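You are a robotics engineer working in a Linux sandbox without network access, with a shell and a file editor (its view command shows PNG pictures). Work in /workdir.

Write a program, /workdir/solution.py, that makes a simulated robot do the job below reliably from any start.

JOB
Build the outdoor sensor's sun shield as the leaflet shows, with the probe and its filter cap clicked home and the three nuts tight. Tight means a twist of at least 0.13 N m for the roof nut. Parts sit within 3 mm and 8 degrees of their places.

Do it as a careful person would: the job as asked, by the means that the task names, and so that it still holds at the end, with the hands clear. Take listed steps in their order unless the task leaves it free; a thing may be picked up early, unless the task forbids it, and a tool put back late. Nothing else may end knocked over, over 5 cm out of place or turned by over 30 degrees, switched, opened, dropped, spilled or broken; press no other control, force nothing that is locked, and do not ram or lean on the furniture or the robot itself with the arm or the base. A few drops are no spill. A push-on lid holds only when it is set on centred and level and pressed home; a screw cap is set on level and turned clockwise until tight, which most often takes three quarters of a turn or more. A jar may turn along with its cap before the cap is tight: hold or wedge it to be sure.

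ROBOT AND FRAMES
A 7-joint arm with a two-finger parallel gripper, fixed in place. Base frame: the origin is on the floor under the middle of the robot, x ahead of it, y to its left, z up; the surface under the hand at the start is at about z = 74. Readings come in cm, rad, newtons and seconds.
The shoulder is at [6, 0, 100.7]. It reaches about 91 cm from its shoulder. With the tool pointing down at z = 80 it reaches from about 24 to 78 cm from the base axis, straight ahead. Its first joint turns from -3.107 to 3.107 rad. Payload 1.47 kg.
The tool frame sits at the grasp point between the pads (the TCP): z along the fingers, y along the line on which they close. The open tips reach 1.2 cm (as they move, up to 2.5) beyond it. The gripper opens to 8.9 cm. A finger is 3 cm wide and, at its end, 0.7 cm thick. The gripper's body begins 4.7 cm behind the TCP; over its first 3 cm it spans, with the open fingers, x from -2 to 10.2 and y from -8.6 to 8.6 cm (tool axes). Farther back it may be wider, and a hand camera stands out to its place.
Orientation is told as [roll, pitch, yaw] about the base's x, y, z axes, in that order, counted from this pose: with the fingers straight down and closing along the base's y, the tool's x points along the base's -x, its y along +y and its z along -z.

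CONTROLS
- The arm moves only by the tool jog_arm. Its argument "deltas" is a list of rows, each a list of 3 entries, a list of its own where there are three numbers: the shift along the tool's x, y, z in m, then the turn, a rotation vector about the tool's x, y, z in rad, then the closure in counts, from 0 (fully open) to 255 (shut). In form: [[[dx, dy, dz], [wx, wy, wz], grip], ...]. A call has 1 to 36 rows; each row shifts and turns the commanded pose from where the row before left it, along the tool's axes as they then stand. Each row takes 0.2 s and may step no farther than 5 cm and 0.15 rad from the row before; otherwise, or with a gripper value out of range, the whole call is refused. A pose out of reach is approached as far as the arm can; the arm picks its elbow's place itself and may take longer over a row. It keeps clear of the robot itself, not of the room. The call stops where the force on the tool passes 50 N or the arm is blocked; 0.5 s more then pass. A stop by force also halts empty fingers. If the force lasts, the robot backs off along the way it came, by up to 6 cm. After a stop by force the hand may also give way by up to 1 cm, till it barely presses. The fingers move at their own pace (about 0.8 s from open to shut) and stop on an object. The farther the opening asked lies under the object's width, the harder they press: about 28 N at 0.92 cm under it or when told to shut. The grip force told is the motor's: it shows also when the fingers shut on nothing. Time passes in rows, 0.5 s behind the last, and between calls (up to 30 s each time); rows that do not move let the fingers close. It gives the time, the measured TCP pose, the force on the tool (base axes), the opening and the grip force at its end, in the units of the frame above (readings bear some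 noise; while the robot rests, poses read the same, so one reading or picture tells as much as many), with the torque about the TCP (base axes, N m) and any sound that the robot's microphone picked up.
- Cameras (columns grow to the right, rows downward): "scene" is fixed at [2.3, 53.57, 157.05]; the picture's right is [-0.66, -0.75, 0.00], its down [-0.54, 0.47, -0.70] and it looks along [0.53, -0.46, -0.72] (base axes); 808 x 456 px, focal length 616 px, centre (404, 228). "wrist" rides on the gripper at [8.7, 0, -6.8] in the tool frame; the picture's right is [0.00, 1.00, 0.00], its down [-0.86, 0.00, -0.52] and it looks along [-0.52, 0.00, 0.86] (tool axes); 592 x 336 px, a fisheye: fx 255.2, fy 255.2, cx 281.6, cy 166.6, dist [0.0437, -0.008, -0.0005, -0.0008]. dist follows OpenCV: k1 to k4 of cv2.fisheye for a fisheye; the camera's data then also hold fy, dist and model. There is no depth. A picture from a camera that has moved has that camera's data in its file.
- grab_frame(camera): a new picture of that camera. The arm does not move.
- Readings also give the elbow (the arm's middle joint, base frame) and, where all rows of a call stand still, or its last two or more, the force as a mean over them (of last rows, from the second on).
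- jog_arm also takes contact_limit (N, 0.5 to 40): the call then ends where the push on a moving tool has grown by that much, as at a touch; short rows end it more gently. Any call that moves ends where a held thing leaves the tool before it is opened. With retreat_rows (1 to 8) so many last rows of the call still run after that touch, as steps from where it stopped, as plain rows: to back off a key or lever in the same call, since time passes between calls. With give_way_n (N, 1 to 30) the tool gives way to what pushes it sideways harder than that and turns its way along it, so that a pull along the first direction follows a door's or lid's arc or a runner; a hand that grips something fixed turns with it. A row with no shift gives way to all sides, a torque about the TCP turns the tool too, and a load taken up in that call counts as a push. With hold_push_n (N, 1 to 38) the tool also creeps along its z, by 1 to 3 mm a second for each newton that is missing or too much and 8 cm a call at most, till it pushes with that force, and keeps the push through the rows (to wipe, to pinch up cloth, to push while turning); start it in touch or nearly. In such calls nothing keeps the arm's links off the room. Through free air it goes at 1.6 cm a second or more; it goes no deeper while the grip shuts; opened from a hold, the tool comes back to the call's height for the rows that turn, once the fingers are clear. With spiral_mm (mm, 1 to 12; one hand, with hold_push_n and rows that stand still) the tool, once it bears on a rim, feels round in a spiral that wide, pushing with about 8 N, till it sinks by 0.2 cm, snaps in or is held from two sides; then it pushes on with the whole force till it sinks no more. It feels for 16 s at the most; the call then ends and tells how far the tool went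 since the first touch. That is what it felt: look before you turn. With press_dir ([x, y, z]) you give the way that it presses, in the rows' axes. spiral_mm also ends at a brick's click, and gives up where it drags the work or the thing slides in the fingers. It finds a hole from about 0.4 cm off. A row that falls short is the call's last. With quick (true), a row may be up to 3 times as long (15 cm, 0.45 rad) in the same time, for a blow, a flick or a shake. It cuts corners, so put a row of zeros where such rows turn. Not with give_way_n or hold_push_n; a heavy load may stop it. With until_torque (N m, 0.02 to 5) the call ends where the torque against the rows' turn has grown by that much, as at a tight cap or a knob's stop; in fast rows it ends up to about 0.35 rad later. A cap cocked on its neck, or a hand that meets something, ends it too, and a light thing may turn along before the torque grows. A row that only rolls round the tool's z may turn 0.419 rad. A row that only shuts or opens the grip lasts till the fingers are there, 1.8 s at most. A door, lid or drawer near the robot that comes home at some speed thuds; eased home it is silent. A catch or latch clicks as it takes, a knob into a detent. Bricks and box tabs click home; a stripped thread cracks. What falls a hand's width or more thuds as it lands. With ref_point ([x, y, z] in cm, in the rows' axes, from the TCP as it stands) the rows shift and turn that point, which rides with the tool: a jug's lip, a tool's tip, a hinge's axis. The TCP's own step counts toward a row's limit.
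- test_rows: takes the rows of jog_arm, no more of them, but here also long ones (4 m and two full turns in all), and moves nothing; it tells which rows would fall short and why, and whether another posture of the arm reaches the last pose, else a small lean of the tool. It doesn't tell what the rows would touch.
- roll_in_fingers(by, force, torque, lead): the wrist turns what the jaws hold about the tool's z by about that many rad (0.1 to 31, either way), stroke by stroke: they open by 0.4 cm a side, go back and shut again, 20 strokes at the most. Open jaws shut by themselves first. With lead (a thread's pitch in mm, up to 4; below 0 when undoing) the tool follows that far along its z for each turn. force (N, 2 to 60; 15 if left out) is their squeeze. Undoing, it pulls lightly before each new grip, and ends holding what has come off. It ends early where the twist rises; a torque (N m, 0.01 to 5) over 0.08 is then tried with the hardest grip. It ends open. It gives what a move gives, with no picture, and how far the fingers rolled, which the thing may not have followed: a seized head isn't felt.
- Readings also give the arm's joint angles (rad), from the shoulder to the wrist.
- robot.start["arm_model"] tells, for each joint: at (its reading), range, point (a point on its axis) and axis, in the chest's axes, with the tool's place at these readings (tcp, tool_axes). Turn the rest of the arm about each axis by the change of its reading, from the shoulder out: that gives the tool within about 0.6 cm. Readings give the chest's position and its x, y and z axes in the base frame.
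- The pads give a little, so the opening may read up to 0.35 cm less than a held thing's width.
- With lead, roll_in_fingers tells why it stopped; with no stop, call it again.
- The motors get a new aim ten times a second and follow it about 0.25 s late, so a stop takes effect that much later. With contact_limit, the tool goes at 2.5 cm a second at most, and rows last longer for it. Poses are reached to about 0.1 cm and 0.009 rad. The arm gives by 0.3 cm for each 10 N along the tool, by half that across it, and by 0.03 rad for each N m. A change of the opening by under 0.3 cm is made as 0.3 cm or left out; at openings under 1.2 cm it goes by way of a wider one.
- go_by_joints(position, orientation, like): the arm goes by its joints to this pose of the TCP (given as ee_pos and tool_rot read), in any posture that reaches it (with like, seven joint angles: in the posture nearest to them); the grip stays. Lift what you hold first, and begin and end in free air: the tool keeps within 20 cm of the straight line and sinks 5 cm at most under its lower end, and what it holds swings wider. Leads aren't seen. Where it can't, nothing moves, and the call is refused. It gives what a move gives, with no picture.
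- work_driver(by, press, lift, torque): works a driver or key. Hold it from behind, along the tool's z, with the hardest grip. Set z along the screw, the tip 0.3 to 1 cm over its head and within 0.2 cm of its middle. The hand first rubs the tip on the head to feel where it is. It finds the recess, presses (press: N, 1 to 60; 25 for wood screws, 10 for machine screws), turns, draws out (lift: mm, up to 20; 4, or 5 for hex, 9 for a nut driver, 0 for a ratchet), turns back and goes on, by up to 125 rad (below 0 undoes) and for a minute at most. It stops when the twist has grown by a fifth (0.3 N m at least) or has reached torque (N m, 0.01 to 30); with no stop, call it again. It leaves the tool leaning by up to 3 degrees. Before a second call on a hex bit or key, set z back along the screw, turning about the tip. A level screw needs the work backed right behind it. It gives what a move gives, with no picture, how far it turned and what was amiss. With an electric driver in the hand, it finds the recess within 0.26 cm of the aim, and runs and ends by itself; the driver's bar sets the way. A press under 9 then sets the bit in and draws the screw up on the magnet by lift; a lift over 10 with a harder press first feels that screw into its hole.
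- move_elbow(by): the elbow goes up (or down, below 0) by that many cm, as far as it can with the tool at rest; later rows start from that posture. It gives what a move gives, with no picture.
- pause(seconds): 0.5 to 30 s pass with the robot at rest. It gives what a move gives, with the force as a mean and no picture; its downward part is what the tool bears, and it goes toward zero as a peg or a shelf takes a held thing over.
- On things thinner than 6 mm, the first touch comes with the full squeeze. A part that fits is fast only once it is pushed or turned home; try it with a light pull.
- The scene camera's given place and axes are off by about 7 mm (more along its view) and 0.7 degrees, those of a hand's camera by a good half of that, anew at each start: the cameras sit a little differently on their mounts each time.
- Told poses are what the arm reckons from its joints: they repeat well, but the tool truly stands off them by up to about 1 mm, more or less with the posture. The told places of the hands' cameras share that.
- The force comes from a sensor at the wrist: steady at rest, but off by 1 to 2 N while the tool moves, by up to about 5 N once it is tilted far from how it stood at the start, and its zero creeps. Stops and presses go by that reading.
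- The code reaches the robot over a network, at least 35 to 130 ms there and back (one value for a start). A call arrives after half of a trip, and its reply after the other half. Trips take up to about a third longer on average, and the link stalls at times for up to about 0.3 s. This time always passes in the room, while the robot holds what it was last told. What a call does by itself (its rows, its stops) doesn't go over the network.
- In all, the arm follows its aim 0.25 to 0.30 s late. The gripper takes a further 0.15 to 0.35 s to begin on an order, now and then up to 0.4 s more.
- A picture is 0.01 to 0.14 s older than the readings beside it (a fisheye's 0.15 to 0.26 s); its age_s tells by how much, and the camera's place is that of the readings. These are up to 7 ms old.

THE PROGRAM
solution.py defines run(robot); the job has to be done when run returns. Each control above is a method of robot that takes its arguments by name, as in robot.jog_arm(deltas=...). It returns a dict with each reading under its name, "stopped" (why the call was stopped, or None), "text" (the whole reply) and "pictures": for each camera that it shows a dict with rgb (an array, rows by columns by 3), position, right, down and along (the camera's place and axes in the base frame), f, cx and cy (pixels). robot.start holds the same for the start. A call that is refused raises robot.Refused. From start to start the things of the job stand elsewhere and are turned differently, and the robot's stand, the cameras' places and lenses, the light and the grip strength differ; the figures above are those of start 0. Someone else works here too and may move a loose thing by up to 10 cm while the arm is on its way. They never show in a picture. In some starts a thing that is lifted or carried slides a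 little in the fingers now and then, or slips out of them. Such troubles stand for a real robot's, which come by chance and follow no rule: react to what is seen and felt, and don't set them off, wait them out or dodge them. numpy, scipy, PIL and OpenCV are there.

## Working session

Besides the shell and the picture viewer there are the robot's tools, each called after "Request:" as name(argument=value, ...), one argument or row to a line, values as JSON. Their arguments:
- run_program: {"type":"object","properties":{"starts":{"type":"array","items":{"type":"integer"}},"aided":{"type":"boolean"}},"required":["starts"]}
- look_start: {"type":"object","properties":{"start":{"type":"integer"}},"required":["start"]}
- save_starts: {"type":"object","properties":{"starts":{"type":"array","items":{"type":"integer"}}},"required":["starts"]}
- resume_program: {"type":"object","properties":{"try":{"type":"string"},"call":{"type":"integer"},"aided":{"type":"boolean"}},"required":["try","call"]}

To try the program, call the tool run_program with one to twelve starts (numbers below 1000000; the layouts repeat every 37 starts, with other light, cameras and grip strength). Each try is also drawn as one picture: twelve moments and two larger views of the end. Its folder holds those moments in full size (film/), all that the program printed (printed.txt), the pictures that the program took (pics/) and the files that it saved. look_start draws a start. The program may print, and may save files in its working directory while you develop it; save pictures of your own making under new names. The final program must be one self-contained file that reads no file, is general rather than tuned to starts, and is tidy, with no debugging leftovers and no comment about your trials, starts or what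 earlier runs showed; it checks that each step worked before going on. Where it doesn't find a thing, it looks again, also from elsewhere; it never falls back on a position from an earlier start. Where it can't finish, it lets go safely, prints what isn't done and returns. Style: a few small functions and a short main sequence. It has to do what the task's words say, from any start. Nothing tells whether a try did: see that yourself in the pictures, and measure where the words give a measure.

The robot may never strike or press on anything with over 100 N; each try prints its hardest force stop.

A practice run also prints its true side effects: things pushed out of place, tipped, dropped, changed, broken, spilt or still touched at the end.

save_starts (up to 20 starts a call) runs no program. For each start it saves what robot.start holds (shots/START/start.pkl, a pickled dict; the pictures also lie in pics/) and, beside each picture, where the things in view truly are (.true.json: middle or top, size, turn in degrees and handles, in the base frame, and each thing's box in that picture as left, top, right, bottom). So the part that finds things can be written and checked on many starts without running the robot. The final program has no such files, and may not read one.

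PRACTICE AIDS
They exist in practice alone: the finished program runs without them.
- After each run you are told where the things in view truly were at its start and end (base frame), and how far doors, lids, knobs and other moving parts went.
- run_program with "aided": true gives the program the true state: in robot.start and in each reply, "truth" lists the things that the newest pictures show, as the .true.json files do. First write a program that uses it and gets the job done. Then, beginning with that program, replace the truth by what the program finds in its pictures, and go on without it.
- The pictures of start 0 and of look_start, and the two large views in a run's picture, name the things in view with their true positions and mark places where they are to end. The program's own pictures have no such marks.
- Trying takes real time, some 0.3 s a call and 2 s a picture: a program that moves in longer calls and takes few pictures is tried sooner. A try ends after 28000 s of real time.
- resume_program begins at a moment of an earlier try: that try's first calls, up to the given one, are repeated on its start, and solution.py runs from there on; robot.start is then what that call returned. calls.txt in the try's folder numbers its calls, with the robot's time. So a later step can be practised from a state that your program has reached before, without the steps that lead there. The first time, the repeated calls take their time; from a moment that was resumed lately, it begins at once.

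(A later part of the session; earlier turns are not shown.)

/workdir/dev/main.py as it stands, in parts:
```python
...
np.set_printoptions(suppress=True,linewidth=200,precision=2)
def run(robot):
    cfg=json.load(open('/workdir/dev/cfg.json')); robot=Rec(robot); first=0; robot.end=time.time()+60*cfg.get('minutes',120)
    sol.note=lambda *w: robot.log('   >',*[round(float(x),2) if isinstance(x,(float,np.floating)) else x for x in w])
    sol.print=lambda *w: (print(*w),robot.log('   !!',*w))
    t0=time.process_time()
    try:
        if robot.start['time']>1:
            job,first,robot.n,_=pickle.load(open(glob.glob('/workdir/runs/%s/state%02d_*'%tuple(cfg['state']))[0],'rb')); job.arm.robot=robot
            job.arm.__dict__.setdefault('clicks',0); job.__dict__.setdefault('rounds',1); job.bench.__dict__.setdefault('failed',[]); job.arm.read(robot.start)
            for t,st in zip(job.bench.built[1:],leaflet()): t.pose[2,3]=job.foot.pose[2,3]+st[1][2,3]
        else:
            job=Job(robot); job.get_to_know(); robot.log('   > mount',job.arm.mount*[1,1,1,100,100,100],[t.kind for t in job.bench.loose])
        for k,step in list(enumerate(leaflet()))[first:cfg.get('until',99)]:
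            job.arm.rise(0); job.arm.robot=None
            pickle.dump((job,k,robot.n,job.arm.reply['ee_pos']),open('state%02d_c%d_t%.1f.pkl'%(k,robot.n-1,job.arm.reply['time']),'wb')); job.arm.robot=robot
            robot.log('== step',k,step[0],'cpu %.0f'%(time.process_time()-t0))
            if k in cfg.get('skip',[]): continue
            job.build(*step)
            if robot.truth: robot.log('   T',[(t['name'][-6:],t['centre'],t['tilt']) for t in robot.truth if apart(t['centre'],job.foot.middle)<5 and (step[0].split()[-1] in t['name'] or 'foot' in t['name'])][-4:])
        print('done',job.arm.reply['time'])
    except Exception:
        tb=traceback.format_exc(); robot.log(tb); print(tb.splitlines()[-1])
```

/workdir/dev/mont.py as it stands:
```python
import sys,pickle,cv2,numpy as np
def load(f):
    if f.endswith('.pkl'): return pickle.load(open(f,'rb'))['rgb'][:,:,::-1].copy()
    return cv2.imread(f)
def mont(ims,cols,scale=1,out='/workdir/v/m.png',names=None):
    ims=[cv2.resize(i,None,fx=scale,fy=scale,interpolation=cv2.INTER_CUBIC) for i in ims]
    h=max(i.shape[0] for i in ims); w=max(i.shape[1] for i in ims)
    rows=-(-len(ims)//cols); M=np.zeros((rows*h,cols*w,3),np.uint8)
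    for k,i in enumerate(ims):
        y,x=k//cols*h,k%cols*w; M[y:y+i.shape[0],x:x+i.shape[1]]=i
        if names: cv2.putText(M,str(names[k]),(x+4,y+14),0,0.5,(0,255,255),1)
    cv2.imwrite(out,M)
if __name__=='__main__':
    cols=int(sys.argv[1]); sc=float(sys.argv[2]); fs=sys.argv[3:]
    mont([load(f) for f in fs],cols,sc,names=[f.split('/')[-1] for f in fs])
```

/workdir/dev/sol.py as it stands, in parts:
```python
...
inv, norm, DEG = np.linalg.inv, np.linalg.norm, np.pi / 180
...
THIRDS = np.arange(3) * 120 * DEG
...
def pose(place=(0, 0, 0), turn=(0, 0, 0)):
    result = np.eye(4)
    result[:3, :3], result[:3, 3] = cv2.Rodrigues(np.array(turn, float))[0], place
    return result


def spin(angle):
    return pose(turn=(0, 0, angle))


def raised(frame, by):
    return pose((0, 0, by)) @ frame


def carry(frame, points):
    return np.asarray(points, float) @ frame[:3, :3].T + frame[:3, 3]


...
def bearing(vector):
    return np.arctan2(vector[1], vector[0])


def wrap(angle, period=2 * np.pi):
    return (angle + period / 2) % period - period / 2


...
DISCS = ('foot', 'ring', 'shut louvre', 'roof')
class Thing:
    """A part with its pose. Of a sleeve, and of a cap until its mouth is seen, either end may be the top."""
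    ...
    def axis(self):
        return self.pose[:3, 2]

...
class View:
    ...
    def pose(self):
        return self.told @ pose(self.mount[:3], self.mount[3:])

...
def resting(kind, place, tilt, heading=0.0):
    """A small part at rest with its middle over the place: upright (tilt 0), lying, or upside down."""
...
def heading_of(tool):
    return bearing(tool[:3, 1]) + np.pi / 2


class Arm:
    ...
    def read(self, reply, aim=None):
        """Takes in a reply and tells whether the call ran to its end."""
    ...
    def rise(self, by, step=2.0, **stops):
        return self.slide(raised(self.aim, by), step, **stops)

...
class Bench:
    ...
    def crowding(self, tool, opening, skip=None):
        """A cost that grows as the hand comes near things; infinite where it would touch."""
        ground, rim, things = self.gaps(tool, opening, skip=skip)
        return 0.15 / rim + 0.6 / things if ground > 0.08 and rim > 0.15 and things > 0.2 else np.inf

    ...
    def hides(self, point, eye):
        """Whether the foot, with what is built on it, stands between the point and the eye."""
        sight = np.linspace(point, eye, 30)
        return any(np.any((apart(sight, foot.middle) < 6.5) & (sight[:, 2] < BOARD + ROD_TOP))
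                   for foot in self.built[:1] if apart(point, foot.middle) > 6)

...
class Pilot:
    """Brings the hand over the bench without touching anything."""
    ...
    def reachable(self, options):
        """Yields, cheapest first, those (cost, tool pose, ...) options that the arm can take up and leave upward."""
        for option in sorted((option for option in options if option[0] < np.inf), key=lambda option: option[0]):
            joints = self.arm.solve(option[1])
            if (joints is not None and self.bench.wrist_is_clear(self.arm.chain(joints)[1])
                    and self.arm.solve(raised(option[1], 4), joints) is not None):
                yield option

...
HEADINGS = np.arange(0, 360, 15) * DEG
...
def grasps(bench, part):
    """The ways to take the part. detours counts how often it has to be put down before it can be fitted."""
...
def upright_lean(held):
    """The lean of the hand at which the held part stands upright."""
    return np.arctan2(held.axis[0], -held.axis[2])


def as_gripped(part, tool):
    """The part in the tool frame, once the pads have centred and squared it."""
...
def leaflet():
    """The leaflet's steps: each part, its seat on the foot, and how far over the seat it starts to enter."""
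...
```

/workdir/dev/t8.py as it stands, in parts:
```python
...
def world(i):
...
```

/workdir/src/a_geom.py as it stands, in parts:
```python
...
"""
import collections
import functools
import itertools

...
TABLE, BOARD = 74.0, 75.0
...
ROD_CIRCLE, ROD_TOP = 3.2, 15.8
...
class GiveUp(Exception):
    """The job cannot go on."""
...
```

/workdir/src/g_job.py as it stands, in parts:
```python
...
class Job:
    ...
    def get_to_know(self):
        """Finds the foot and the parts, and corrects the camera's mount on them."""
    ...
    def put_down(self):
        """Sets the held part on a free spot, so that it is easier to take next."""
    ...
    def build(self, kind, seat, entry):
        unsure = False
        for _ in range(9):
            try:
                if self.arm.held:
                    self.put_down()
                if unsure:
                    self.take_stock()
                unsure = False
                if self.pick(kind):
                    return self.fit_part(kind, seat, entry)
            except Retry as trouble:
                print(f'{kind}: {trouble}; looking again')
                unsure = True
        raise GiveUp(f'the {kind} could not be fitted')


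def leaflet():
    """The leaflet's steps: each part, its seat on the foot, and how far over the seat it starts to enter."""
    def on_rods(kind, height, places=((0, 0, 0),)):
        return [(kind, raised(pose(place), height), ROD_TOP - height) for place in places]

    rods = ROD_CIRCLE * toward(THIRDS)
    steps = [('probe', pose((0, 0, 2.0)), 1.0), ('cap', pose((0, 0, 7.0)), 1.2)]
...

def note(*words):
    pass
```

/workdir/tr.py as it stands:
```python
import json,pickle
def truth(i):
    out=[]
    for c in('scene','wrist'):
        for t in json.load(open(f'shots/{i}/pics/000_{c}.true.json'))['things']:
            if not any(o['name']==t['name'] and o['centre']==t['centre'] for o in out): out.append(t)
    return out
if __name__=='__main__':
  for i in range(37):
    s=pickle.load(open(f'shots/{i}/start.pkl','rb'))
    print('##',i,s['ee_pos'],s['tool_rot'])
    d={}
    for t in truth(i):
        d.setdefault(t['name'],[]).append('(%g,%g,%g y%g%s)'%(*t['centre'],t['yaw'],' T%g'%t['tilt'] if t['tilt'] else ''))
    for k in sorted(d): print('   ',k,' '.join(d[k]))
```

```bash
cd /workdir; cat > dev/t9.py <<'E'
from h import *
from t8 import world
for i in map(int,sys.argv[1:]):
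    arm,b=world(i); F=b.built[0]; b.loose=[]; P=Pilot(arm,b); print(i)
    for k,(kind,seat,entry) in enumerate(leaflet()):
      out=[]
      for lying in ([0,1] if kind in('cap','sleeve','probe') else [0]):
        part=resting(kind,F.pose[:3,3]+(5,20,0),lying*np.pi/2,2.) if kind not in DISCS else Thing(kind,pose(F.pose[:3,3]+(0,20,0)))
        seen=set()
        for g in sorted(grasps(b,part),key=lambda g:g.cost):
          held=as_gripped(part,g.tool); key=tuple(held.pose[:3,3].round(1))+tuple(held.axis.round(1))
          if g.detours or key in seen or g.cost==np.inf: continue
          seen.add(key); opts=[]; skip=b.built[-1] if kind=='cap' else None
          for turn in HEADINGS if kind in('sleeve','nut') else THIRDS:
            tool=raised(F.pose@seat@spin(turn),entry-.8 if kind not in('probe','cap') else 0)@inv(held.pose)
            opts.append((b.crowding(tool,g.width,skip)+abs(wrap(heading_of(tool)-bearing(F.middle)))/5+b.hides(carry(tool,held.middle),carry(tool,(8.7,0,-6.8))),tool,turn))
          o=next(P.reachable(opts),None)
          h=next((h for h in np.arange(0,entry,.1) if b.crowding(raised(F.pose@seat@spin(o[2]),h)@inv(held.pose),g.width+.55)<np.inf),-1) if o else -1
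          out.append('%s%.0f:%.1f,%.0f,h%.1f'%('L'*lying,upright_lean(held)/DEG,o[0],heading_of(o[1])/DEG,h) if o else 'NONE%.0f'%(upright_lean(held)/DEG))
      if kind!='ring': print('  ',kind,*out)
      b.built.append(Thing(kind,F.pose@seat))
E
python3 dev/t9.py 1 > v/a.txt & python3 dev/t9.py 16 > v/b.txt; wait; cat v/a.txt v/b.txt
```

```text
1
   probe 60:1.8,0,h0.0 L60:1.1,0,h0.0
   cap 60:1.9,0,h0.0 L60:1.3,0,h0.0
   shut louvre 0:0.7,-60,h0.0
   sleeve 0:1.6,0,h0.4 0:1.6,0,h0.0 0:1.6,0,h0.4 -12:1.6,0,h0.1 0:1.0,0,h0.0 -12:1.6,0,h0.0 -12:1.6,0,h0.1 -24:1.6,0,h0.0 0:1.0,0,h0.0 0:1.0,0,h0.0 -12:1.0,0,h0.0 -24:1.6,0,h0.0 -12:1.0,0,h0.0 -12:1.0,0,h0.0 -24:1.1,0,h0.0 -24:1.1,0,h0.0 -24:1.1,0,h0.0 L60:2.1,240,h1.8
   sleeve 0:1.6,0,h0.4 0:1.6,0,h0.4 0:1.6,0,h0.4 -12:1.6,0,h0.4 0:1.0,0,h0.0 -12:1.6,0,h0.4 -12:1.6,0,h0.4 -24:1.6,0,h0.4 0:1.0,0,h0.0 0:1.0,0,h0.0 -12:1.0,0,h0.0 -24:1.6,0,h0.4 -12:1.0,0,h0.0 -12:1.0,0,h0.0 -24:1.1,0,h0.0 -24:1.1,0,h0.0 -24:1.1,0,h0.0 L60:1.6,0,h1.8
   sleeve 0:1.6,0,h0.4 0:1.6,0,h0.4 0:1.6,0,h0.4 -12:1.6,0,h0.4 0:1.0,0,h0.0 -12:1.6,0,h0.4 -12:1.6,0,h0.4 -24:1.6,0,h0.4 0:1.0,0,h0.0 0:1.0,0,h0.0 -12:1.0,0,h0.0 -24:1.6,0,h0.4 -12:1.0,0,h0.0 -12:1.0,0,h0.0 -24:1.1,0,h0.0 -24:1.1,0,h0.0 -24:1.1,0,h0.0 L60:1.6,0,h1.8
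   roof 0:0.7,-60,h0.0
   nut 0:0.6,0,h0.0 0:0.6,0,h0.0 0:1.0,0,h0.0 -12:0.7,0,h0.0 -12:0.7,0,h0.0 -12:0.7,0,h0.0 -24:0.9,0,h0.0 -24:0.6,0,h0.0 -24:1.3,0,h0.0
   nut 0:0.8,-60,h0.0 0:0.9,90,h0.0 0:0.7,-30,h0.0 -12:0.8,-60,h0.0 -12:1.0,30,h0.0 -12:0.7,-30,h0.0 -24:0.8,-60,h0.0 -24:0.7,-30,h0.0 -24:1.5,75,h0.0
   nut 0:0.8,60,h0.0 0:0.9,270,h0.0 0:0.7,30,h0.0 -12:0.8,60,h0.0 -12:0.9,-30,h0.0 -12:0.7,30,h0.0 -24:0.8,60,h0.0 -24:0.7,30,h0.0 -24:1.5,-75,h0.0
16
   probe 60:1.8,-45,h0.0 L60:1.1,-45,h0.0
   cap 60:1.9,-45,h0.0 L60:1.3,-45,h0.0
   shut louvre 0:0.7,255,h0.0
   sleeve 0:1.6,-45,h0.4 0:1.6,-45,h0.4 0:1.6,-45,h0.0 -12:1.6,-45,h0.1 0:1.0,-45,h0.0 -12:1.6,-45,h0.1 0:1.0,-45,h0.0 0:1.0,-45,h0.0 -12:1.6,-45,h0.0 -24:1.8,0,h0.4 -12:1.0,-45,h0.0 -24:1.8,0,h0.4 -12:1.0,-45,h0.0 -12:1.0,-45,h0.0 -24:1.3,0,h0.0 -24:1.8,0,h0.4 -24:1.3,0,h0.0 -24:1.3,15,h0.1 NONE60
   sleeve 0:1.6,-45,h0.4 0:1.6,-45,h0.4 0:1.6,-45,h0.4 -12:1.6,-45,h0.4 0:1.0,-45,h0.0 -12:1.6,-45,h0.4 0:1.0,-45,h0.0 0:1.0,-45,h0.0 -12:1.6,-45,h0.4 -24:1.6,-45,h0.4 -12:1.0,-45,h0.0 -24:1.6,-45,h0.4 -12:1.0,-45,h0.0 -12:1.0,-45,h0.0 -24:1.1,-45,h0.0 -24:1.6,-45,h0.5 -24:1.1,-45,h0.0 -24:1.1,-45,h0.0 L60:1.6,-45,h1.8
   sleeve 0:1.6,-45,h0.4 0:1.6,-45,h0.4 0:1.6,-45,h0.4 -12:1.6,-45,h0.4 0:1.0,-45,h0.0 -12:1.6,-45,h0.4 0:1.0,-45,h0.0 0:1.0,-45,h0.0 -12:1.6,-45,h0.4 -24:1.6,-45,h0.4 -12:1.0,-45,h0.0 -24:1.6,-45,h0.4 -12:1.0,-45,h0.0 -12:1.0,-45,h0.0 -24:1.2,-30,h0.0 -24:1.7,-30,h0.5 -24:1.1,-45,h0.0 -24:1.2,-30,h0.0 L60:1.6,-45,h1.8
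   roof 0:0.7,255,h0.0
   nut 0:0.6,-45,h0.0 0:1.0,-45,h0.0 0:0.6,-45,h0.0 -12:0.7,-45,h0.0 -12:0.7,-45,h0.0 -12:0.7,-45,h0.0 -24:1.1,0,h0.0 -24:0.9,0,h0.0 -24:1.5,15,h0.0
   nut 0:0.8,255,h0.0 0:0.7,-75,h0.0 0:0.9,45,h0.0 -12:0.8,255,h0.0 -12:0.7,-75,h0.0 -12:1.0,-15,h0.0 -24:0.8,255,h0.0 -24:0.7,-75,h0.0 -24:1.5,30,h0.0
   nut 0:0.8,15,h0.0 0:0.7,-15,h0.0 0:0.9,225,h0.0 -12:0.8,15,h0.0 -12:0.7,-15,h0.0 -12:0.9,-75,h0.0 -24:0.8,15,h0.0 -24:0.7,-15,h0.0 -24:1.5,240,h0.0
```

```bash
cd /workdir; python3 - <<'E'
p='src/g_job.py'; s=open(p).read()
s=s.replace('''        raise GiveUp(f'the {kind} could not be fitted')
''','''        raise GiveUp(f'the {kind} could not be fitted')

    def withdraw(self):
        """Puts down what is still in the fingers and takes the hand clear of everything."""
        with contextlib.suppress(Retry, GiveUp, self.arm.robot.Refused):
            if self.arm.held:
                self.put_down()
            self.arm.rise(max(BOARD + ROD_TOP + 10 - self.arm.pose[2, 3], 0), contact_limit=8)
''')
s=s.replace('''

def note(*words):
''','''

def run(robot):
    steps, job = leaflet(), None
    try:
        job = Job(robot)
        job.get_to_know()
        while steps:
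            job.build(*steps[0])
            steps.pop(0)
        print('The sun shield is built.')
    except (GiveUp, robot.Refused) as trouble:
        print(f'Stopped, as {trouble}. Not fitted:', ', '.join(kind for kind, _, _ in steps))
    if job:
        job.withdraw()


def note(*words):
''')
open(p,'w').write(s)
p='src/a_geom.py'; s=open(p).read()
s=s.replace("import collections\n","import collections\nimport contextlib\n"); open(p,'w').write(s)
p='dev/main.py'; s=open(p).read()
s=s.replace("        print('done',job.arm.reply['time'])\n","        job.withdraw(); print('done',job.arm.reply['time'])\n")
open(p,'w').write(s)
E
echo '{"minutes":150}' > dev/cfg.json
python3 -c "import sys;sys.path.insert(0,'dev');import h"
```

```text
(no output)
```

Request:
run_program(
  starts=[1,0,15,27,29,16,18,7,33,9,17,8],
  aided=true,
)

```text
start 1: the program ran to its end; ended at 1325 s after 727 calls; force stops 0; side effects: none; picture: runs/017_start1/film.png
truly, at the start (base frame, cm): shield foot middle [55.7, -4.1, 82.9], turned -90.0 degrees; louvre ring middle [52.6, 15.9, 76.2], turned -76.0 degrees; louvre ring middle [52.6, 29.6, 76.2], turned -122.0 degrees; louvre ring middle [66.1, 15.9, 76.2], turned -49.0 degrees; louvre ring middle [52.7, -24.1, 76.2], turned -99.0 degrees; louvre ring middle [52.7, -37.8, 76.2], turned -63.0 degrees; louvre ring middle [66.1, 29.6, 76.2], turned -138.0 degrees; shut louvre middle [66.2, -37.8, 76.2], turned -70.0 degrees; roof sleeve middle [49.1, 5.9, 75.9], turned -90.0 degrees; roof sleeve middle [54.1, 5.9, 75.9], turned -90.0 degrees; roof sleeve middle [59.1, 5.9, 75.9], turned -90.0 degrees; shield roof middle [66.2, -24.1, 76.2], turned -107.0 degrees; sensor probe middle [65.7, -14.1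, 78.3], turned -90.0 degrees; filter cap middle [68.0, -2.8, 75.8], turned -5.0 degrees; roof nut middle [49.2, -14.1, 76.1], turned -90.0 degrees; roof nut middle [54.2, -14.1, 76.1], turned -90.0 degrees
truly, at the end (base frame, cm): shield foot middle [55.8, -4.0, 82.9], turned -91.0 degrees; shield roof middle [55.8, -4.0, 90.2], turned -91.0 degrees; roof nut middle [49.2, -14.1, 76.1], turned -90.0 degrees; roof nut middle [59.1, -4.1, 91.3], turned 22.0 degrees; roof nut middle [54.2, -1.2, 91.4], turned 68.0 degrees; sun shield board middle [61.7, -4.1, 75.1], turned -90.0 degrees; sun shield leaflet middle [89.5, -4.0, 87.3], turned -91.0 degrees
probe: it is not in its place; looking again
TimeoutError: wall clock guard

start 0: the program ran to its end; ended at 289 s after 175 calls; force stops 0; side effects: none; picture: runs/017_start0/film.png
truly, at the start (base frame, cm): shield foot middle [57.0, 0.0, 82.9], turned -90.0 degrees; louvre ring middle [54.0, 20.0, 76.2], turned -76.0 degrees; louvre ring middle [54.0, 33.7, 76.2], turned -122.0 degrees; louvre ring middle [67.5, 20.0, 76.2], turned -49.0 degrees; louvre ring middle [54.0, -20.0, 76.2], turned -99.0 degrees; louvre ring middle [54.0, -33.7, 76.2], turned -63.0 degrees; louvre ring middle [67.5, 33.7, 76.2], turned -138.0 degrees; shut louvre middle [76.1, -35.3, 76.2], turned 9.0 degrees; roof sleeve middle [50.5, 10.0, 75.9], turned -90.0 degrees; roof sleeve middle [47.7, 5.6, 75.9], turned 23.0 degrees; roof sleeve middle [45.3, 10.0, 74.6], turned 89.0 degrees; shield roof middle [67.5, -20.0, 76.2], turned -107.0 degrees; sensor probe middle [67.0, -10.0, 78.3], turned -90.0 degrees; filter cap middle [71.2, -4.3, 75.8], turned -62.0 degrees; roof nut middle [50.5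, -10.0, 76.1], turned -90.0 degrees; roof nut middle [55.5, -10.0, 76.1], turned -90.0 degrees
truly, at the end (base frame, cm): shield foot middle [57.0, 0.0, 82.9], turned -90.0 degrees; louvre ring middle [54.0, 20.0, 76.2], turned -76.0 degrees; louvre ring middle [54.0, 33.7, 76.2], turned -122.0 degrees; louvre ring middle [67.5, 20.0, 76.2], turned -49.0 degrees; louvre ring middle [54.0, -20.0, 76.2], turned -99.0 degrees; louvre ring middle [54.0, -33.7, 76.2], turned -63.0 degrees; louvre ring middle [67.5, 33.7, 76.2], turned -138.0 degrees; shut louvre middle [76.1, -35.3, 76.2], turned 9.0 degrees; roof sleeve middle [50.5, 10.0, 75.9], turned -90.0 degrees; roof sleeve middle [47.7, 5.6, 75.9], turned 23.0 degrees; roof sleeve middle [45.3, 10.0, 74.6], turned 89.0 degrees; shield roof middle [67.5, -20.0, 76.2], turned -107.0 degrees; sensor probe middle [53.5, 1.2, 77.7], turned -176.0 degrees; filter cap middle [71.2, -4.3, 75.8], turned -62.0 degrees; roof nut middle [50.5, -10.0, 76.1], turned -90.0 degrees; roof nut middle [55.5, -10.0, 76.1], turned -90.0 degrees
probe: it is not in its place; looking again
sol.GiveUp: no probe is to be seen

start 15: the program ran to its end; ended at 458 s after 317 calls; force stops 0; side effects: shield filter is still touched; picture: runs/017_start15/film.png
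truly, at the start (base frame, cm): shield foot middle [57.0, -10.0, 82.9], turned -90.0 degrees; louvre ring middle [54.0, 10.0, 76.2], turned -76.0 degrees; louvre ring middle [54.0, 23.7, 76.2], turned -122.0 degrees; louvre ring middle [67.5, 10.0, 76.2], turned -49.0 degrees; louvre ring middle [54.0, -30.0, 76.2], turned -99.0 degrees; louvre ring middle [54.0, -43.7, 76.2], turned -63.0 degrees; louvre ring middle [75.7, 28.2, 76.2], turned 73.0 degrees; shut louvre middle [67.5, -43.7, 76.2], turned -70.0 degrees; roof sleeve middle [46.4, -11.1, 74.9], turned 155.0 degrees; roof sleeve middle [55.5, 0.0, 75.9], turned -90.0 degrees; roof sleeve middle [60.5, 0.0, 75.9], turned -90.0 degrees; shield roof middle [67.5, -30.0, 76.2], turned -107.0 degrees; sensor probe middle [67.0, -20.0, 78.3], turned -90.0 degrees; filter cap middle [76.0, -14.2, 75.8], turned -82.0 degrees; roof nut middle [44.6, -13.8, 75.0], turned 179.0 degrees; roof nut middle [46.1, -6.6, 75.1], turned 91.0 degrees
truly, at the end (base frame, cm): shield foot middle [57.0, -10.0, 82.9], turned -90.0 degrees; louvre ring middle [54.0, 10.0, 76.2], turned -76.0 degrees; louvre ring middle [54.0, 23.7, 76.2], turned -122.0 degrees; louvre ring middle [67.5, 10.0, 76.2], turned -49.0 degrees; louvre ring middle [54.0, -30.0, 76.2], turned -99.0 degrees; louvre ring middle [54.0, -43.7, 76.2], turned -63.0 degrees; louvre ring middle [75.7, 28.2, 76.2], turned 73.0 degrees; shut louvre middle [67.5, -43.7, 76.2], turned -70.0 degrees; roof sleeve middle [46.4, -11.1, 74.9], turned 155.0 degrees; roof sleeve middle [55.5, 0.0, 75.9], turned -90.0 degrees; roof sleeve middle [60.5, 0.0, 75.9], turned -90.0 degrees; shield roof middle [67.5, -30.0, 76.2], turned -107.0 degrees; sensor probe middle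 [57.0, -10.0, 80.1], turned 140.0 degrees; filter cap middle [62.9, 19.9, 79.8], turned 2.0 degrees; roof nut middle [44.6, -13.8, 75.0], turned 179.0 degrees; roof nut middle [46.1, -6.6, 75.1], turned 91.0 degrees
probe: it cannot be brought to its place; looking again
sol.GiveUp: the cap could not be fitted

start 27: the program ran to its end; ended at 73 s after 42 calls; force stops 0; side effects: shield probe is still touched; picture: runs/017_start27/film.png
truly, at the start (base frame, cm): shield foot middle [62.0, -15.0, 82.9], turned -90.0 degrees; louvre ring middle [59.0, 5.0, 76.2], turned -76.0 degrees; louvre ring middle [59.0, 18.7, 76.2], turned -122.0 degrees; louvre ring middle [72.5, 5.0, 76.2], turned -49.0 degrees; louvre ring middle [59.0, -35.0, 76.2], turned -99.0 degrees; louvre ring middle [59.0, -48.7, 76.2], turned -63.0 degrees; louvre ring middle [81.9, 21.3, 76.2], turned -57.0 degrees; shut louvre middle [72.5, -48.7, 76.2], turned -70.0 degrees; roof sleeve middle [55.5, -5.0, 75.9], turned -90.0 degrees; roof sleeve middle [60.5, -5.0, 75.9], turned -90.0 degrees; roof sleeve middle [65.5, -5.0, 75.9], turned -90.0 degrees; shield roof middle [72.5, -35.0, 76.2], turned -107.0 degrees; sensor probe middle [72.0, -25.0, 78.3], turned -90.0 degrees; filter cap middle [74.8, -12.4, 75.8], turned 173.0 degrees; roof nut middle [47.0, -20.6, 75.1], turned 17.0 degrees; roof nut middle [51.1, -11.1, 75.1], turned -180.0 degrees
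truly, at the end (base frame, cm): shield foot middle [62.0, -15.0, 82.9], turned -90.0 degrees; louvre ring middle [59.0, 5.0, 76.2], turned -76.0 degrees; louvre ring middle [59.0, 18.7, 76.2], turned -122.0 degrees; louvre ring middle [72.5, 5.0, 76.2], turned -49.0 degrees; louvre ring middle [59.0, -35.0, 76.2], turned -99.0 degrees; louvre ring middle [59.0, -48.7, 76.2], turned -63.0 degrees; louvre ring middle [81.9, 21.3, 76.2], turned -57.0 degrees; shut louvre middle [72.5, -48.7, 76.2], turned -70.0 degrees; roof sleeve middle [55.5, -5.0, 75.9], turned -90.0 degrees; roof sleeve middle [60.5, -5.0, 75.9], turned -90.0 degrees; roof sleeve middle [65.5, -5.0, 75.9], turned -90.0 degrees; shield roof middle [72.5, -35.0, 76.2], turned -107.0 degrees; sensor probe middle [72.0, -24.9, 92.3], turned -90.0 degrees; filter cap middle [74.8, -12.4, 75.8], turned 173.0 degrees; roof nut middle [47.0, -20.6, 75.1], turned 17.0 degrees; roof nut middle [51.1, -11.1, 75.1], turned -180.0 degrees
probe: it cannot be brought to its place; looking again
sol.GiveUp: there is no place to put the probe down

start 29: the program ran to its end; ended at 294 s after 179 calls; force stops 0; side effects: shield foot is still touched; picture: runs/017_start29/film.png
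truly, at the start (base frame, cm): shield foot middle [62.0, -5.0, 82.9], turned -90.0 degrees; louvre ring middle [59.0, 15.0, 76.2], turned -76.0 degrees; louvre ring middle [59.0, 28.7, 76.2], turned -122.0 degrees; louvre ring middle [72.5, 15.0, 76.2], turned -49.0 degrees; louvre ring middle [59.0, -25.0, 76.2], turned -99.0 degrees; louvre ring middle [59.0, -38.7, 76.2], turned -63.0 degrees; louvre ring middle [79.9, 33.4, 76.0], turned 90.0 degrees; shut louvre middle [72.5, -38.7, 76.2], turned -70.0 degrees; roof sleeve middle [51.2, -7.3, 74.9], turned 149.0 degrees; roof sleeve middle [50.3, -11.9, 74.9], turned 22.0 degrees; roof sleeve middle [65.5, 5.0, 75.9], turned -90.0 degrees; shield roof middle [72.5, -25.0, 76.2], turned -107.0 degrees; sensor probe middle [72.0, -15.0, 78.3], turned -90.0 degrees; filter cap middle [72.7, 0.3, 75.8], turned 130.0 degrees; roof nut middle [55.5, -15.0, 76.1], turned -90.0 degrees; roof nut middle [60.5, -15.0, 76.1], turned -90.0 degrees
truly, at the end (base frame, cm): shield foot middle [62.0, -5.0, 82.9], turned -90.0 degrees; louvre ring middle [59.0, 15.0, 76.2], turned -76.0 degrees; louvre ring middle [59.0, 28.7, 76.2], turned -122.0 degrees; louvre ring middle [72.5, 15.0, 76.2], turned -49.0 degrees; louvre ring middle [59.0, -25.0, 76.2], turned -99.0 degrees; louvre ring middle [59.0, -38.7, 76.2], turned -63.0 degrees; louvre ring middle [79.9, 33.4, 76.0], turned 90.0 degrees; shut louvre middle [72.5, -38.7, 76.2], turned -70.0 degrees; roof sleeve middle [51.2, -7.3, 74.9], turned 149.0 degrees; roof sleeve middle [50.3, -11.9, 74.9], turned 22.0 degrees; roof sleeve middle [65.5, 5.0, 75.9], turned -90.0 degrees; shield roof middle [72.5, -25.0, 76.2], turned -107.0 degrees; sensor probe middle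 [62.1, -5.0, 80.1], turned -4.0 degrees; roof nut middle [55.5, -15.0, 76.1], turned -90.0 degrees; roof nut middle [60.5, -15.0, 76.1], turned -90.0 degrees; roof nut middle [65.5, -15.0, 76.1], turned -90.0 degrees
probe: it is not in its place; looking again
sol.GiveUp: the arm finds no place to look from

start 16: the program ran to its end; ended at 1169 s after 819 calls; force stops 0; side effects: none; picture: runs/017_start16/film.png
truly, at the start (base frame, cm): shield foot middle [39.5, -47.7, 82.9], turned -135.0 degrees; louvre ring middle [51.5, -31.4, 76.2], turned -121.0 degrees; louvre ring middle [61.2, -21.7, 76.2], turned -167.0 degrees; louvre ring middle [61.1, -41.0, 76.2], turned -94.0 degrees; louvre ring middle [23.3, -59.7, 76.2], turned -144.0 degrees; louvre ring middle [13.6, -69.4, 76.2], turned -108.0 degrees; louvre ring middle [70.8, -31.3, 76.2], turned 177.0 degrees; shut louvre middle [23.1, -78.9, 76.2], turned -115.0 degrees; roof sleeve middle [32.3, -37.2, 74.6], turned 38.0 degrees; roof sleeve middle [45.5, -39.5, 75.9], turned -135.0 degrees; roof sleeve middle [49.1, -43.1, 75.9], turned -135.0 degrees; shield roof middle [32.8, -69.2, 76.2], turned -152.0 degrees; sensor probe middle [39.5, -61.8, 78.3], turned -135.0 degrees; filter cap middle [41.0, -75.3, 75.8], turned 10.0 degrees; roof nut middle [29.5, -45.1, 76.1], turned -165.0 degrees; roof nut middle [31.4, -53.7, 76.1], turned -135.0 degrees
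truly, at the end (base frame, cm): shield foot middle [39.5, -47.7, 82.9], turned -135.0 degrees; louvre ring middle [39.6, -47.7, 78.0], turned 105.0 degrees; louvre ring middle [39.5, -47.7, 82.8], turned 105.0 degrees; louvre ring middle [39.6, -47.7, 81.2], turned -134.0 degrees; louvre ring middle [39.5, -47.7, 79.6], turned -135.0 degrees; louvre ring middle [59.6, -27.8, 76.2], turned -30.0 degrees; louvre ring middle [59.6, -27.8, 77.8], turned -150.0 degrees; shut louvre middle [23.1, -78.9, 76.2], turned -115.0 degrees; roof sleeve middle [32.3, -37.2, 74.6], turned 38.0 degrees; roof sleeve middle [45.5, -39.5, 75.9], turned -135.0 degrees; roof sleeve middle [49.1, -43.1, 75.9], turned -135.0 degrees; shield roof middle [32.8, -69.2, 76.2], turned -152.0 degrees; sensor probe middle [39.5, -47.7, 80.1], turned -48.0 degrees; filter cap middle [39.5, -47.7, 83.1], turned 162.0 degrees; roof nut middle [29.5, -45.1, 76.1], turned -165.0 degrees; roof nut middle [31.4, -53.7, 76.1], turned -135.0 degrees
probe: it does not keep still; looking again
probe: it is not in its place; looking again
probe: it cannot be brought to its place; looking again
probe: it cannot be brought to its place; looking again
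ring: it is not in its place; looking again
ring: it does not go on; looking again
sol.GiveUp: no ring is to be seen

start 18: the program ran to its end; ended at 1267 s after 930 calls; force stops 0; side effects: none; picture: runs/017_start18/film.png
truly, at the start (base frame, cm): shield foot middle [57.0, -10.0, 82.9], turned -90.0 degrees; louvre ring middle [54.0, 10.0, 76.2], turned -76.0 degrees; louvre ring middle [54.0, 23.7, 76.2], turned -122.0 degrees; louvre ring middle [67.5, 10.0, 76.2], turned -49.0 degrees; louvre ring middle [54.0, -30.0, 76.2], turned -99.0 degrees; louvre ring middle [54.0, -43.7, 76.2], turned -63.0 degrees; louvre ring middle [67.5, 23.7, 76.2], turned -138.0 degrees; shut louvre middle [67.5, -43.7, 76.2], turned -70.0 degrees; roof sleeve middle [47.6, -5.2, 75.9], turned 91.0 degrees; roof sleeve middle [55.5, 0.0, 75.9], turned -90.0 degrees; roof sleeve middle [60.5, 0.0, 75.9], turned -90.0 degrees; shield roof middle [67.5, -30.0, 76.2], turned -107.0 degrees; sensor probe middle [67.0, -20.0, 78.3], turned -90.0 degrees; filter cap middle [71.0, -10.9, 75.8], turned -95.0 degrees; roof nut middle [46.2, 1.0, 75.1], turned -178.0 degrees; roof nut middle [55.5, -20.0, 76.1], turned -90.0 degrees
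truly, at the end (base frame, cm): shield foot middle [57.0, -10.1, 82.9], turned -91.0 degrees; louvre ring middle [57.0, -10.1, 79.6], turned -91.0 degrees; louvre ring middle [54.0, 23.7, 76.2], turned -122.0 degrees; louvre ring middle [65.2, 8.2, 77.8], turned 30.0 degrees; louvre ring middle [57.1, -10.1, 78.0], turned -91.0 degrees; louvre ring middle [65.2, 8.2, 76.2], turned 30.0 degrees; louvre ring middle [56.9, -10.3, 90.6], turned -118.0 degrees; shut louvre middle [67.5, -43.7, 76.2], turned -70.0 degrees; roof sleeve middle [47.6, -5.2, 75.9], turned 91.0 degrees; roof sleeve middle [55.5, 0.0, 75.9], turned -90.0 degrees; roof sleeve middle [60.5, 0.0, 75.9], turned -90.0 degrees; shield roof middle [67.5, -30.0, 76.2], turned -107.0 degrees; sensor probe middle [57.0, -10.0, 80.1], turned 141.0 degrees; filter cap middle [57.0, -10.0, 83.1], turned 175.0 degrees; roof nut middle [46.2, 1.0, 75.1], turned -178.0 degrees; roof nut middle [55.5, -20.0, 76.1], turned -90.0 degrees
probe: it cannot be brought to its place; looking again
ring: it does not go on; looking again
ring: it is not in its place; looking again
ring: it is not in its place; looking again
ring: it does not go on; looking again
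ring: it does not go on; looking again
ring: it does not go on; looking again
ring: it is not in its place; looking again
sol.GiveUp: no ring is to be seen

start 7: the program ran to its end; ended at 600 s after 336 calls; force stops 0; side effects: none; picture: runs/017_start7/film.png
truly, at the start (base frame, cm): shield foot middle [61.0, -19.5, 82.9], turned -90.0 degrees; louvre ring middle [58.1, 0.5, 76.2], turned -76.0 degrees; louvre ring middle [58.1, 14.2, 76.2], turned -122.0 degrees; louvre ring middle [71.6, 0.5, 76.2], turned -49.0 degrees; louvre ring middle [58.0, -39.5, 76.2], turned -99.0 degrees; louvre ring middle [58.0, -53.2, 76.2], turned -63.0 degrees; louvre ring middle [71.6, 14.2, 76.2], turned -138.0 degrees; shut louvre middle [71.5, -53.2, 76.2], turned -70.0 degrees; roof sleeve middle [51.4, -13.9, 75.9], turned 13.0 degrees; roof sleeve middle [59.6, -9.5, 75.9], turned -90.0 degrees; roof sleeve middle [64.6, -9.5, 75.9], turned -90.0 degrees; shield roof middle [71.5, -39.5, 76.2], turned -107.0 degrees; sensor probe middle [71.0, -29.5, 78.3], turned -90.0 degrees; filter cap middle [81.4, -21.2, 75.8], turned -9.0 degrees; roof nut middle [54.5, -29.5, 76.1], turned -90.0 degrees; roof nut middle [59.5, -29.5, 76.1], turned -90.0 degrees
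truly, at the end (base frame, cm): shield foot middle [62.7, -19.7, 82.9], turned -93.0 degrees; louvre ring middle [58.1, 0.5, 76.2], turned -76.0 degrees; louvre ring middle [58.1, 14.2, 76.2], turned -122.0 degrees; louvre ring middle [71.6, 0.5, 76.2], turned -49.0 degrees; louvre ring middle [58.0, -39.5, 76.2], turned -99.0 degrees; louvre ring middle [58.0, -53.2, 76.2], turned -63.0 degrees; louvre ring middle [71.6, 14.2, 76.2], turned -138.0 degrees; shut louvre middle [71.5, -53.2, 76.2], turned -70.0 degrees; roof sleeve middle [59.6, -9.5, 75.9], turned -90.0 degrees; roof sleeve middle [64.6, -9.5, 75.9], turned -90.0 degrees; shield roof middle [71.5, -39.5, 76.2], turned -107.0 degrees; sensor probe middle [64.2, -29.2, 75.7], turned -92.0 degrees; filter cap middle [81.4, -21.2, 75.8], turned -9.0 degrees; roof nut middle [54.5, -29.5, 76.1], turned -90.0 degrees; roof nut middle [59.5, -29.5, 76.1], turned -90.0 degrees; roof nut middle [66.3, -32.7, 76.0], turned -67.0 degrees
probe: it cannot be brought to its place; looking again
probe: it is not in its place; looking again
probe: there is no way to it; looking again
probe: there is no way to it; looking again
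probe: the fingers cannot get at it; looking again
probe: there is no way to it; looking again
probe: it is not where it was; looking again
probe: it is not in its place; looking again
sol.GiveUp: the probe could not be fitted

start 33: the program ran to its end; ended at 96 s after 51 calls; force stops 0; side effects: shield probe is still touched; picture: runs/017_start33/film.png
truly, at the start (base frame, cm): shield foot middle [62.0, -15.0, 82.9], turned -90.0 degrees; louvre ring middle [59.0, 5.0, 76.2], turned -76.0 degrees; louvre ring middle [59.0, 18.7, 76.2], turned -122.0 degrees; louvre ring middle [72.5, 5.0, 76.2], turned -49.0 degrees; louvre ring middle [59.0, -35.0, 76.2], turned -99.0 degrees; louvre ring middle [59.0, -48.7, 76.2], turned -63.0 degrees; louvre ring middle [72.5, 18.7, 76.2], turned -138.0 degrees; shut louvre middle [72.5, -48.7, 76.2], turned -70.0 degrees; roof sleeve middle [51.2, -15.1, 74.9], turned 179.0 degrees; roof sleeve middle [60.5, -5.0, 75.9], turned -90.0 degrees; roof sleeve middle [51.1, -10.6, 74.9], turned 163.0 degrees; shield roof middle [72.5, -35.0, 76.2], turned -107.0 degrees; sensor probe middle [72.0, -25.0, 78.3], turned -90.0 degrees; filter cap middle [79.1, -8.6, 75.8], turned 32.0 degrees; roof nut middle [55.5, -25.0, 76.1], turned -90.0 degrees; roof nut middle [60.5, -25.0, 76.1], turned -90.0 degrees
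truly, at the end (base frame, cm): shield foot middle [62.0, -15.0, 82.9], turned -90.0 degrees; louvre ring middle [59.0, 5.0, 76.2], turned -76.0 degrees; louvre ring middle [59.0, 18.7, 76.2], turned -122.0 degrees; louvre ring middle [72.5, 5.0, 76.2], turned -49.0 degrees; louvre ring middle [59.0, -35.0, 76.2], turned -99.0 degrees; louvre ring middle [59.0, -48.7, 76.2], turned -63.0 degrees; louvre ring middle [72.5, 18.7, 76.2], turned -138.0 degrees; shut louvre middle [72.5, -48.7, 76.2], turned -70.0 degrees; roof sleeve middle [51.2, -15.1, 74.9], turned 179.0 degrees; roof sleeve middle [60.5, -5.0, 75.9], turned -90.0 degrees; roof sleeve middle [51.1, -10.6, 74.9], turned 163.0 degrees; shield roof middle [72.5, -35.0, 76.2], turned -107.0 degrees; sensor probe middle [71.9, -24.9, 82.3], turned -91.0 degrees; filter cap middle [79.1, -8.6, 75.8], turned 32.0 degrees; roof nut middle [65.5, -25.0, 76.1], turned -90.0 degrees; sun shield board middle [68.0, -15.0, 75.1], turned -90.0 degrees
probe: it cannot be brought to its place; looking again
sol.GiveUp: there is no place to put the probe down

start 9: the program ran to its end; ended at 1489 s after 908 calls; force stops 0; side effects: none; picture: runs/017_start9/film.png
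truly, at the start (base frame, cm): shield foot middle [57.0, -10.0, 82.9], turned -90.0 degrees; louvre ring middle [54.0, 10.0, 76.2], turned -76.0 degrees; louvre ring middle [54.0, 23.7, 76.2], turned -122.0 degrees; louvre ring middle [67.5, 10.0, 76.2], turned -49.0 degrees; louvre ring middle [54.0, -30.0, 76.2], turned -99.0 degrees; louvre ring middle [54.0, -43.7, 76.2], turned -63.0 degrees; louvre ring middle [74.8, 25.7, 76.2], turned 83.0 degrees; shut louvre middle [67.5, -43.7, 76.2], turned -70.0 degrees; roof sleeve middle [50.5, 0.0, 75.9], turned -90.0 degrees; roof sleeve middle [55.5, 0.0, 75.9], turned -90.0 degrees; roof sleeve middle [60.5, 0.0, 75.9], turned -90.0 degrees; shield roof middle [67.5, -30.0, 76.2], turned -107.0 degrees; sensor probe middle [67.0, -20.0, 78.3], turned -90.0 degrees; filter cap middle [67.0, 0.0, 76.1], turned -90.0 degrees; roof nut middle [46.1, -7.2, 75.1], turned 156.0 degrees; roof nut middle [55.5, -20.0, 76.1], turned -90.0 degrees
truly, at the end (base frame, cm): shield foot middle [57.1, -10.0, 82.9], turned -91.0 degrees; louvre ring middle [57.1, -10.0, 79.6], turned -92.0 degrees; louvre ring middle [57.0, -10.0, 84.4], turned 149.0 degrees; louvre ring middle [57.1, -10.1, 82.8], turned -90.0 degrees; louvre ring middle [57.1, -10.0, 78.0], turned -92.0 degrees; louvre ring middle [57.0, -10.0, 81.2], turned -90.0 degrees; shield roof middle [57.1, -10.0, 90.2], turned -90.0 degrees; roof nut middle [46.1, -7.2, 75.1], turned 156.0 degrees; roof nut middle [60.3, -10.0, 91.3], turned 5.0 degrees; roof nut middle [55.5, -7.1, 91.6], turned 152.0 degrees; sun shield board middle [63.0, -10.0, 75.1], turned -90.0 degrees; sun shield leaflet middle [90.2, -9.6, 87.3], turned -90.0 degrees
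probe: it cannot be brought to its place; looking again
cap: it cannot be brought to its place; looking again
ring: it does not go on; looking again
shut louvre: it slipped out of the fingers; looking again
sleeve: it does not go on; looking again
TimeoutError: wall clock guard

start 17: the program ran to its end; ended at 1475 s after 971 calls; force stops 0; side effects: shield louvre5 is still touched; picture: runs/017_start17/film.png
truly, at the start (base frame, cm): shield foot middle [57.0, -15.0, 82.9], turned -90.0 degrees; louvre ring middle [54.0, 5.0, 76.2], turned -76.0 degrees; louvre ring middle [54.0, 18.7, 76.2], turned -122.0 degrees; louvre ring middle [67.5, 5.0, 76.2], turned -49.0 degrees; louvre ring middle [54.0, -35.0, 76.2], turned -99.0 degrees; louvre ring middle [54.0, -48.7, 76.2], turned -63.0 degrees; louvre ring middle [67.5, 18.7, 76.2], turned -138.0 degrees; shut louvre middle [74.9, -50.6, 76.2], turned 97.0 degrees; roof sleeve middle [46.1, -6.1, 74.6], turned 88.0 degrees; roof sleeve middle [55.5, -5.0, 75.9], turned -90.0 degrees; roof sleeve middle [46.0, -18.6, 74.9], turned -46.0 degrees; shield roof middle [67.5, -35.0, 76.2], turned -107.0 degrees; sensor probe middle [67.0, -25.0, 78.3], turned -90.0 degrees; filter cap middle [71.9, -17.6, 75.8], turned -112.0 degrees; roof nut middle [46.2, -11.6, 75.1], turned -4.0 degrees; roof nut middle [55.5, -25.0, 76.1], turned -90.0 degrees
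truly, at the end (base frame, cm): shield foot middle [57.0, -15.0, 82.9], turned -90.0 degrees; louvre ring middle [57.0, -15.0, 79.6], turned -91.0 degrees; louvre ring middle [54.0, 18.7, 76.2], turned -122.0 degrees; louvre ring middle [57.0, -15.1, 81.2], turned -90.0 degrees; louvre ring middle [57.0, -15.1, 78.0], turned -90.0 degrees; louvre ring middle [56.4, -15.7, 90.7], turned -90.0 degrees; louvre ring middle [57.2, -14.6, 93.2], turned -111.0 degrees; shut louvre middle [74.9, -50.6, 76.2], turned 97.0 degrees; roof sleeve middle [46.1, -6.1, 74.6], turned 88.0 degrees; roof sleeve middle [55.5, -5.0, 75.9], turned -90.0 degrees; roof sleeve middle [46.0, -18.6, 74.9], turned -46.0 degrees; shield roof middle [67.5, -35.0, 76.2], turned -107.0 degrees; filter cap middle [57.0, -15.0, 83.1], turned -23.0 degrees; roof nut middle [46.2, -11.6, 75.1], turned -4.0 degrees; roof nut middle [55.5, -25.0, 76.1], turned -90.0 degrees; roof nut middle [60.5, -25.0, 76.1], turned -90.0 degrees
probe: it is not in its place; looking again
cap: it cannot be brought to its place; looking again
cap: it cannot be brought to its place; looking again
cap: it cannot be brought to its place; looking again
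cap: it cannot be brought to its place; looking again
cap: it cannot be brought to its place; looking again
cap: it is not where it was; looking again
ring: it is not in its place; looking again
ring: the foot is not where it was; looking again
ring: the foot is not where it was; looking again
ring: it does not go on; looking again
ring: the foot is not where it was; looking again
ring: it is not in its place; looking again
ring: the foot is not where it was; looking again
ring: the foot is not where it was; looking again
ring: the foot is not where it was; looking again
sol.GiveUp: the ring could not be fitted

start 8: the program ran to its end; ended at 762 s after 519 calls; force stops 0; side effects: none; picture: runs/017_start8/film.png
truly, at the start (base frame, cm): shield foot middle [56.8, -11.3, 82.9], turned -90.0 degrees; louvre ring middle [53.7, 8.7, 76.2], turned -76.0 degrees; louvre ring middle [53.6, 22.4, 76.2], turned -122.0 degrees; louvre ring middle [67.2, 8.7, 76.2], turned -49.0 degrees; louvre ring middle [53.9, -31.3, 76.2], turned -99.0 degrees; louvre ring middle [54.0, -45.0, 76.2], turned -63.0 degrees; louvre ring middle [67.1, 22.4, 76.2], turned -138.0 degrees; shut louvre middle [67.5, -44.9, 76.2], turned -70.0 degrees; roof sleeve middle [46.0, -1.5, 74.9], turned 123.0 degrees; roof sleeve middle [55.2, -1.3, 75.9], turned -90.0 degrees; roof sleeve middle [76.8, 15.9, 75.9], turned 158.0 degrees; shield roof middle [67.4, -31.2, 76.2], turned -107.0 degrees; sensor probe middle [66.8, -21.3, 78.3], turned -90.0 degrees; filter cap middle [71.1, -17.6, 75.8], turned -13.0 degrees; roof nut middle [50.3, -21.3, 76.1], turned -90.0 degrees; roof nut middle [55.3, -21.3, 76.1], turned -90.0 degrees
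truly, at the end (base frame, cm): shield foot middle [56.7, -11.3, 82.9], turned -90.0 degrees; louvre ring middle [56.7, -11.3, 78.0], turned -90.0 degrees; louvre ring middle [53.6, 22.4, 76.2], turned -122.0 degrees; louvre ring middle [67.2, 8.7, 76.2], turned -49.0 degrees; louvre ring middle [56.7, -11.2, 79.6], turned -90.0 degrees; louvre ring middle [56.8, -11.3, 81.2], turned -89.0 degrees; louvre ring middle [67.1, 22.4, 76.2], turned -138.0 degrees; shut louvre middle [67.5, -44.9, 76.2], turned -70.0 degrees; roof sleeve middle [46.0, -1.5, 74.9], turned 123.0 degrees; roof sleeve middle [55.2, -1.3, 75.9], turned -90.0 degrees; roof sleeve middle [76.8, 15.9, 75.9], turned 158.0 degrees; shield roof middle [67.4, -31.2, 76.2], turned -107.0 degrees; sensor probe middle [56.8, -11.3, 80.1], turned -131.0 degrees; filter cap middle [56.8, -11.3, 83.1], turned 88.0 degrees; roof nut middle [50.3, -21.3, 76.1], turned -90.0 degrees; roof nut middle [55.3, -21.3, 76.1], turned -90.0 degrees
probe: it cannot be brought to its place; looking again
ring: it does not go on; looking again
ring: it is not in its place; looking again
ring: it is not in its place; looking again
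sol.GiveUp: the foot is not to be seen
```

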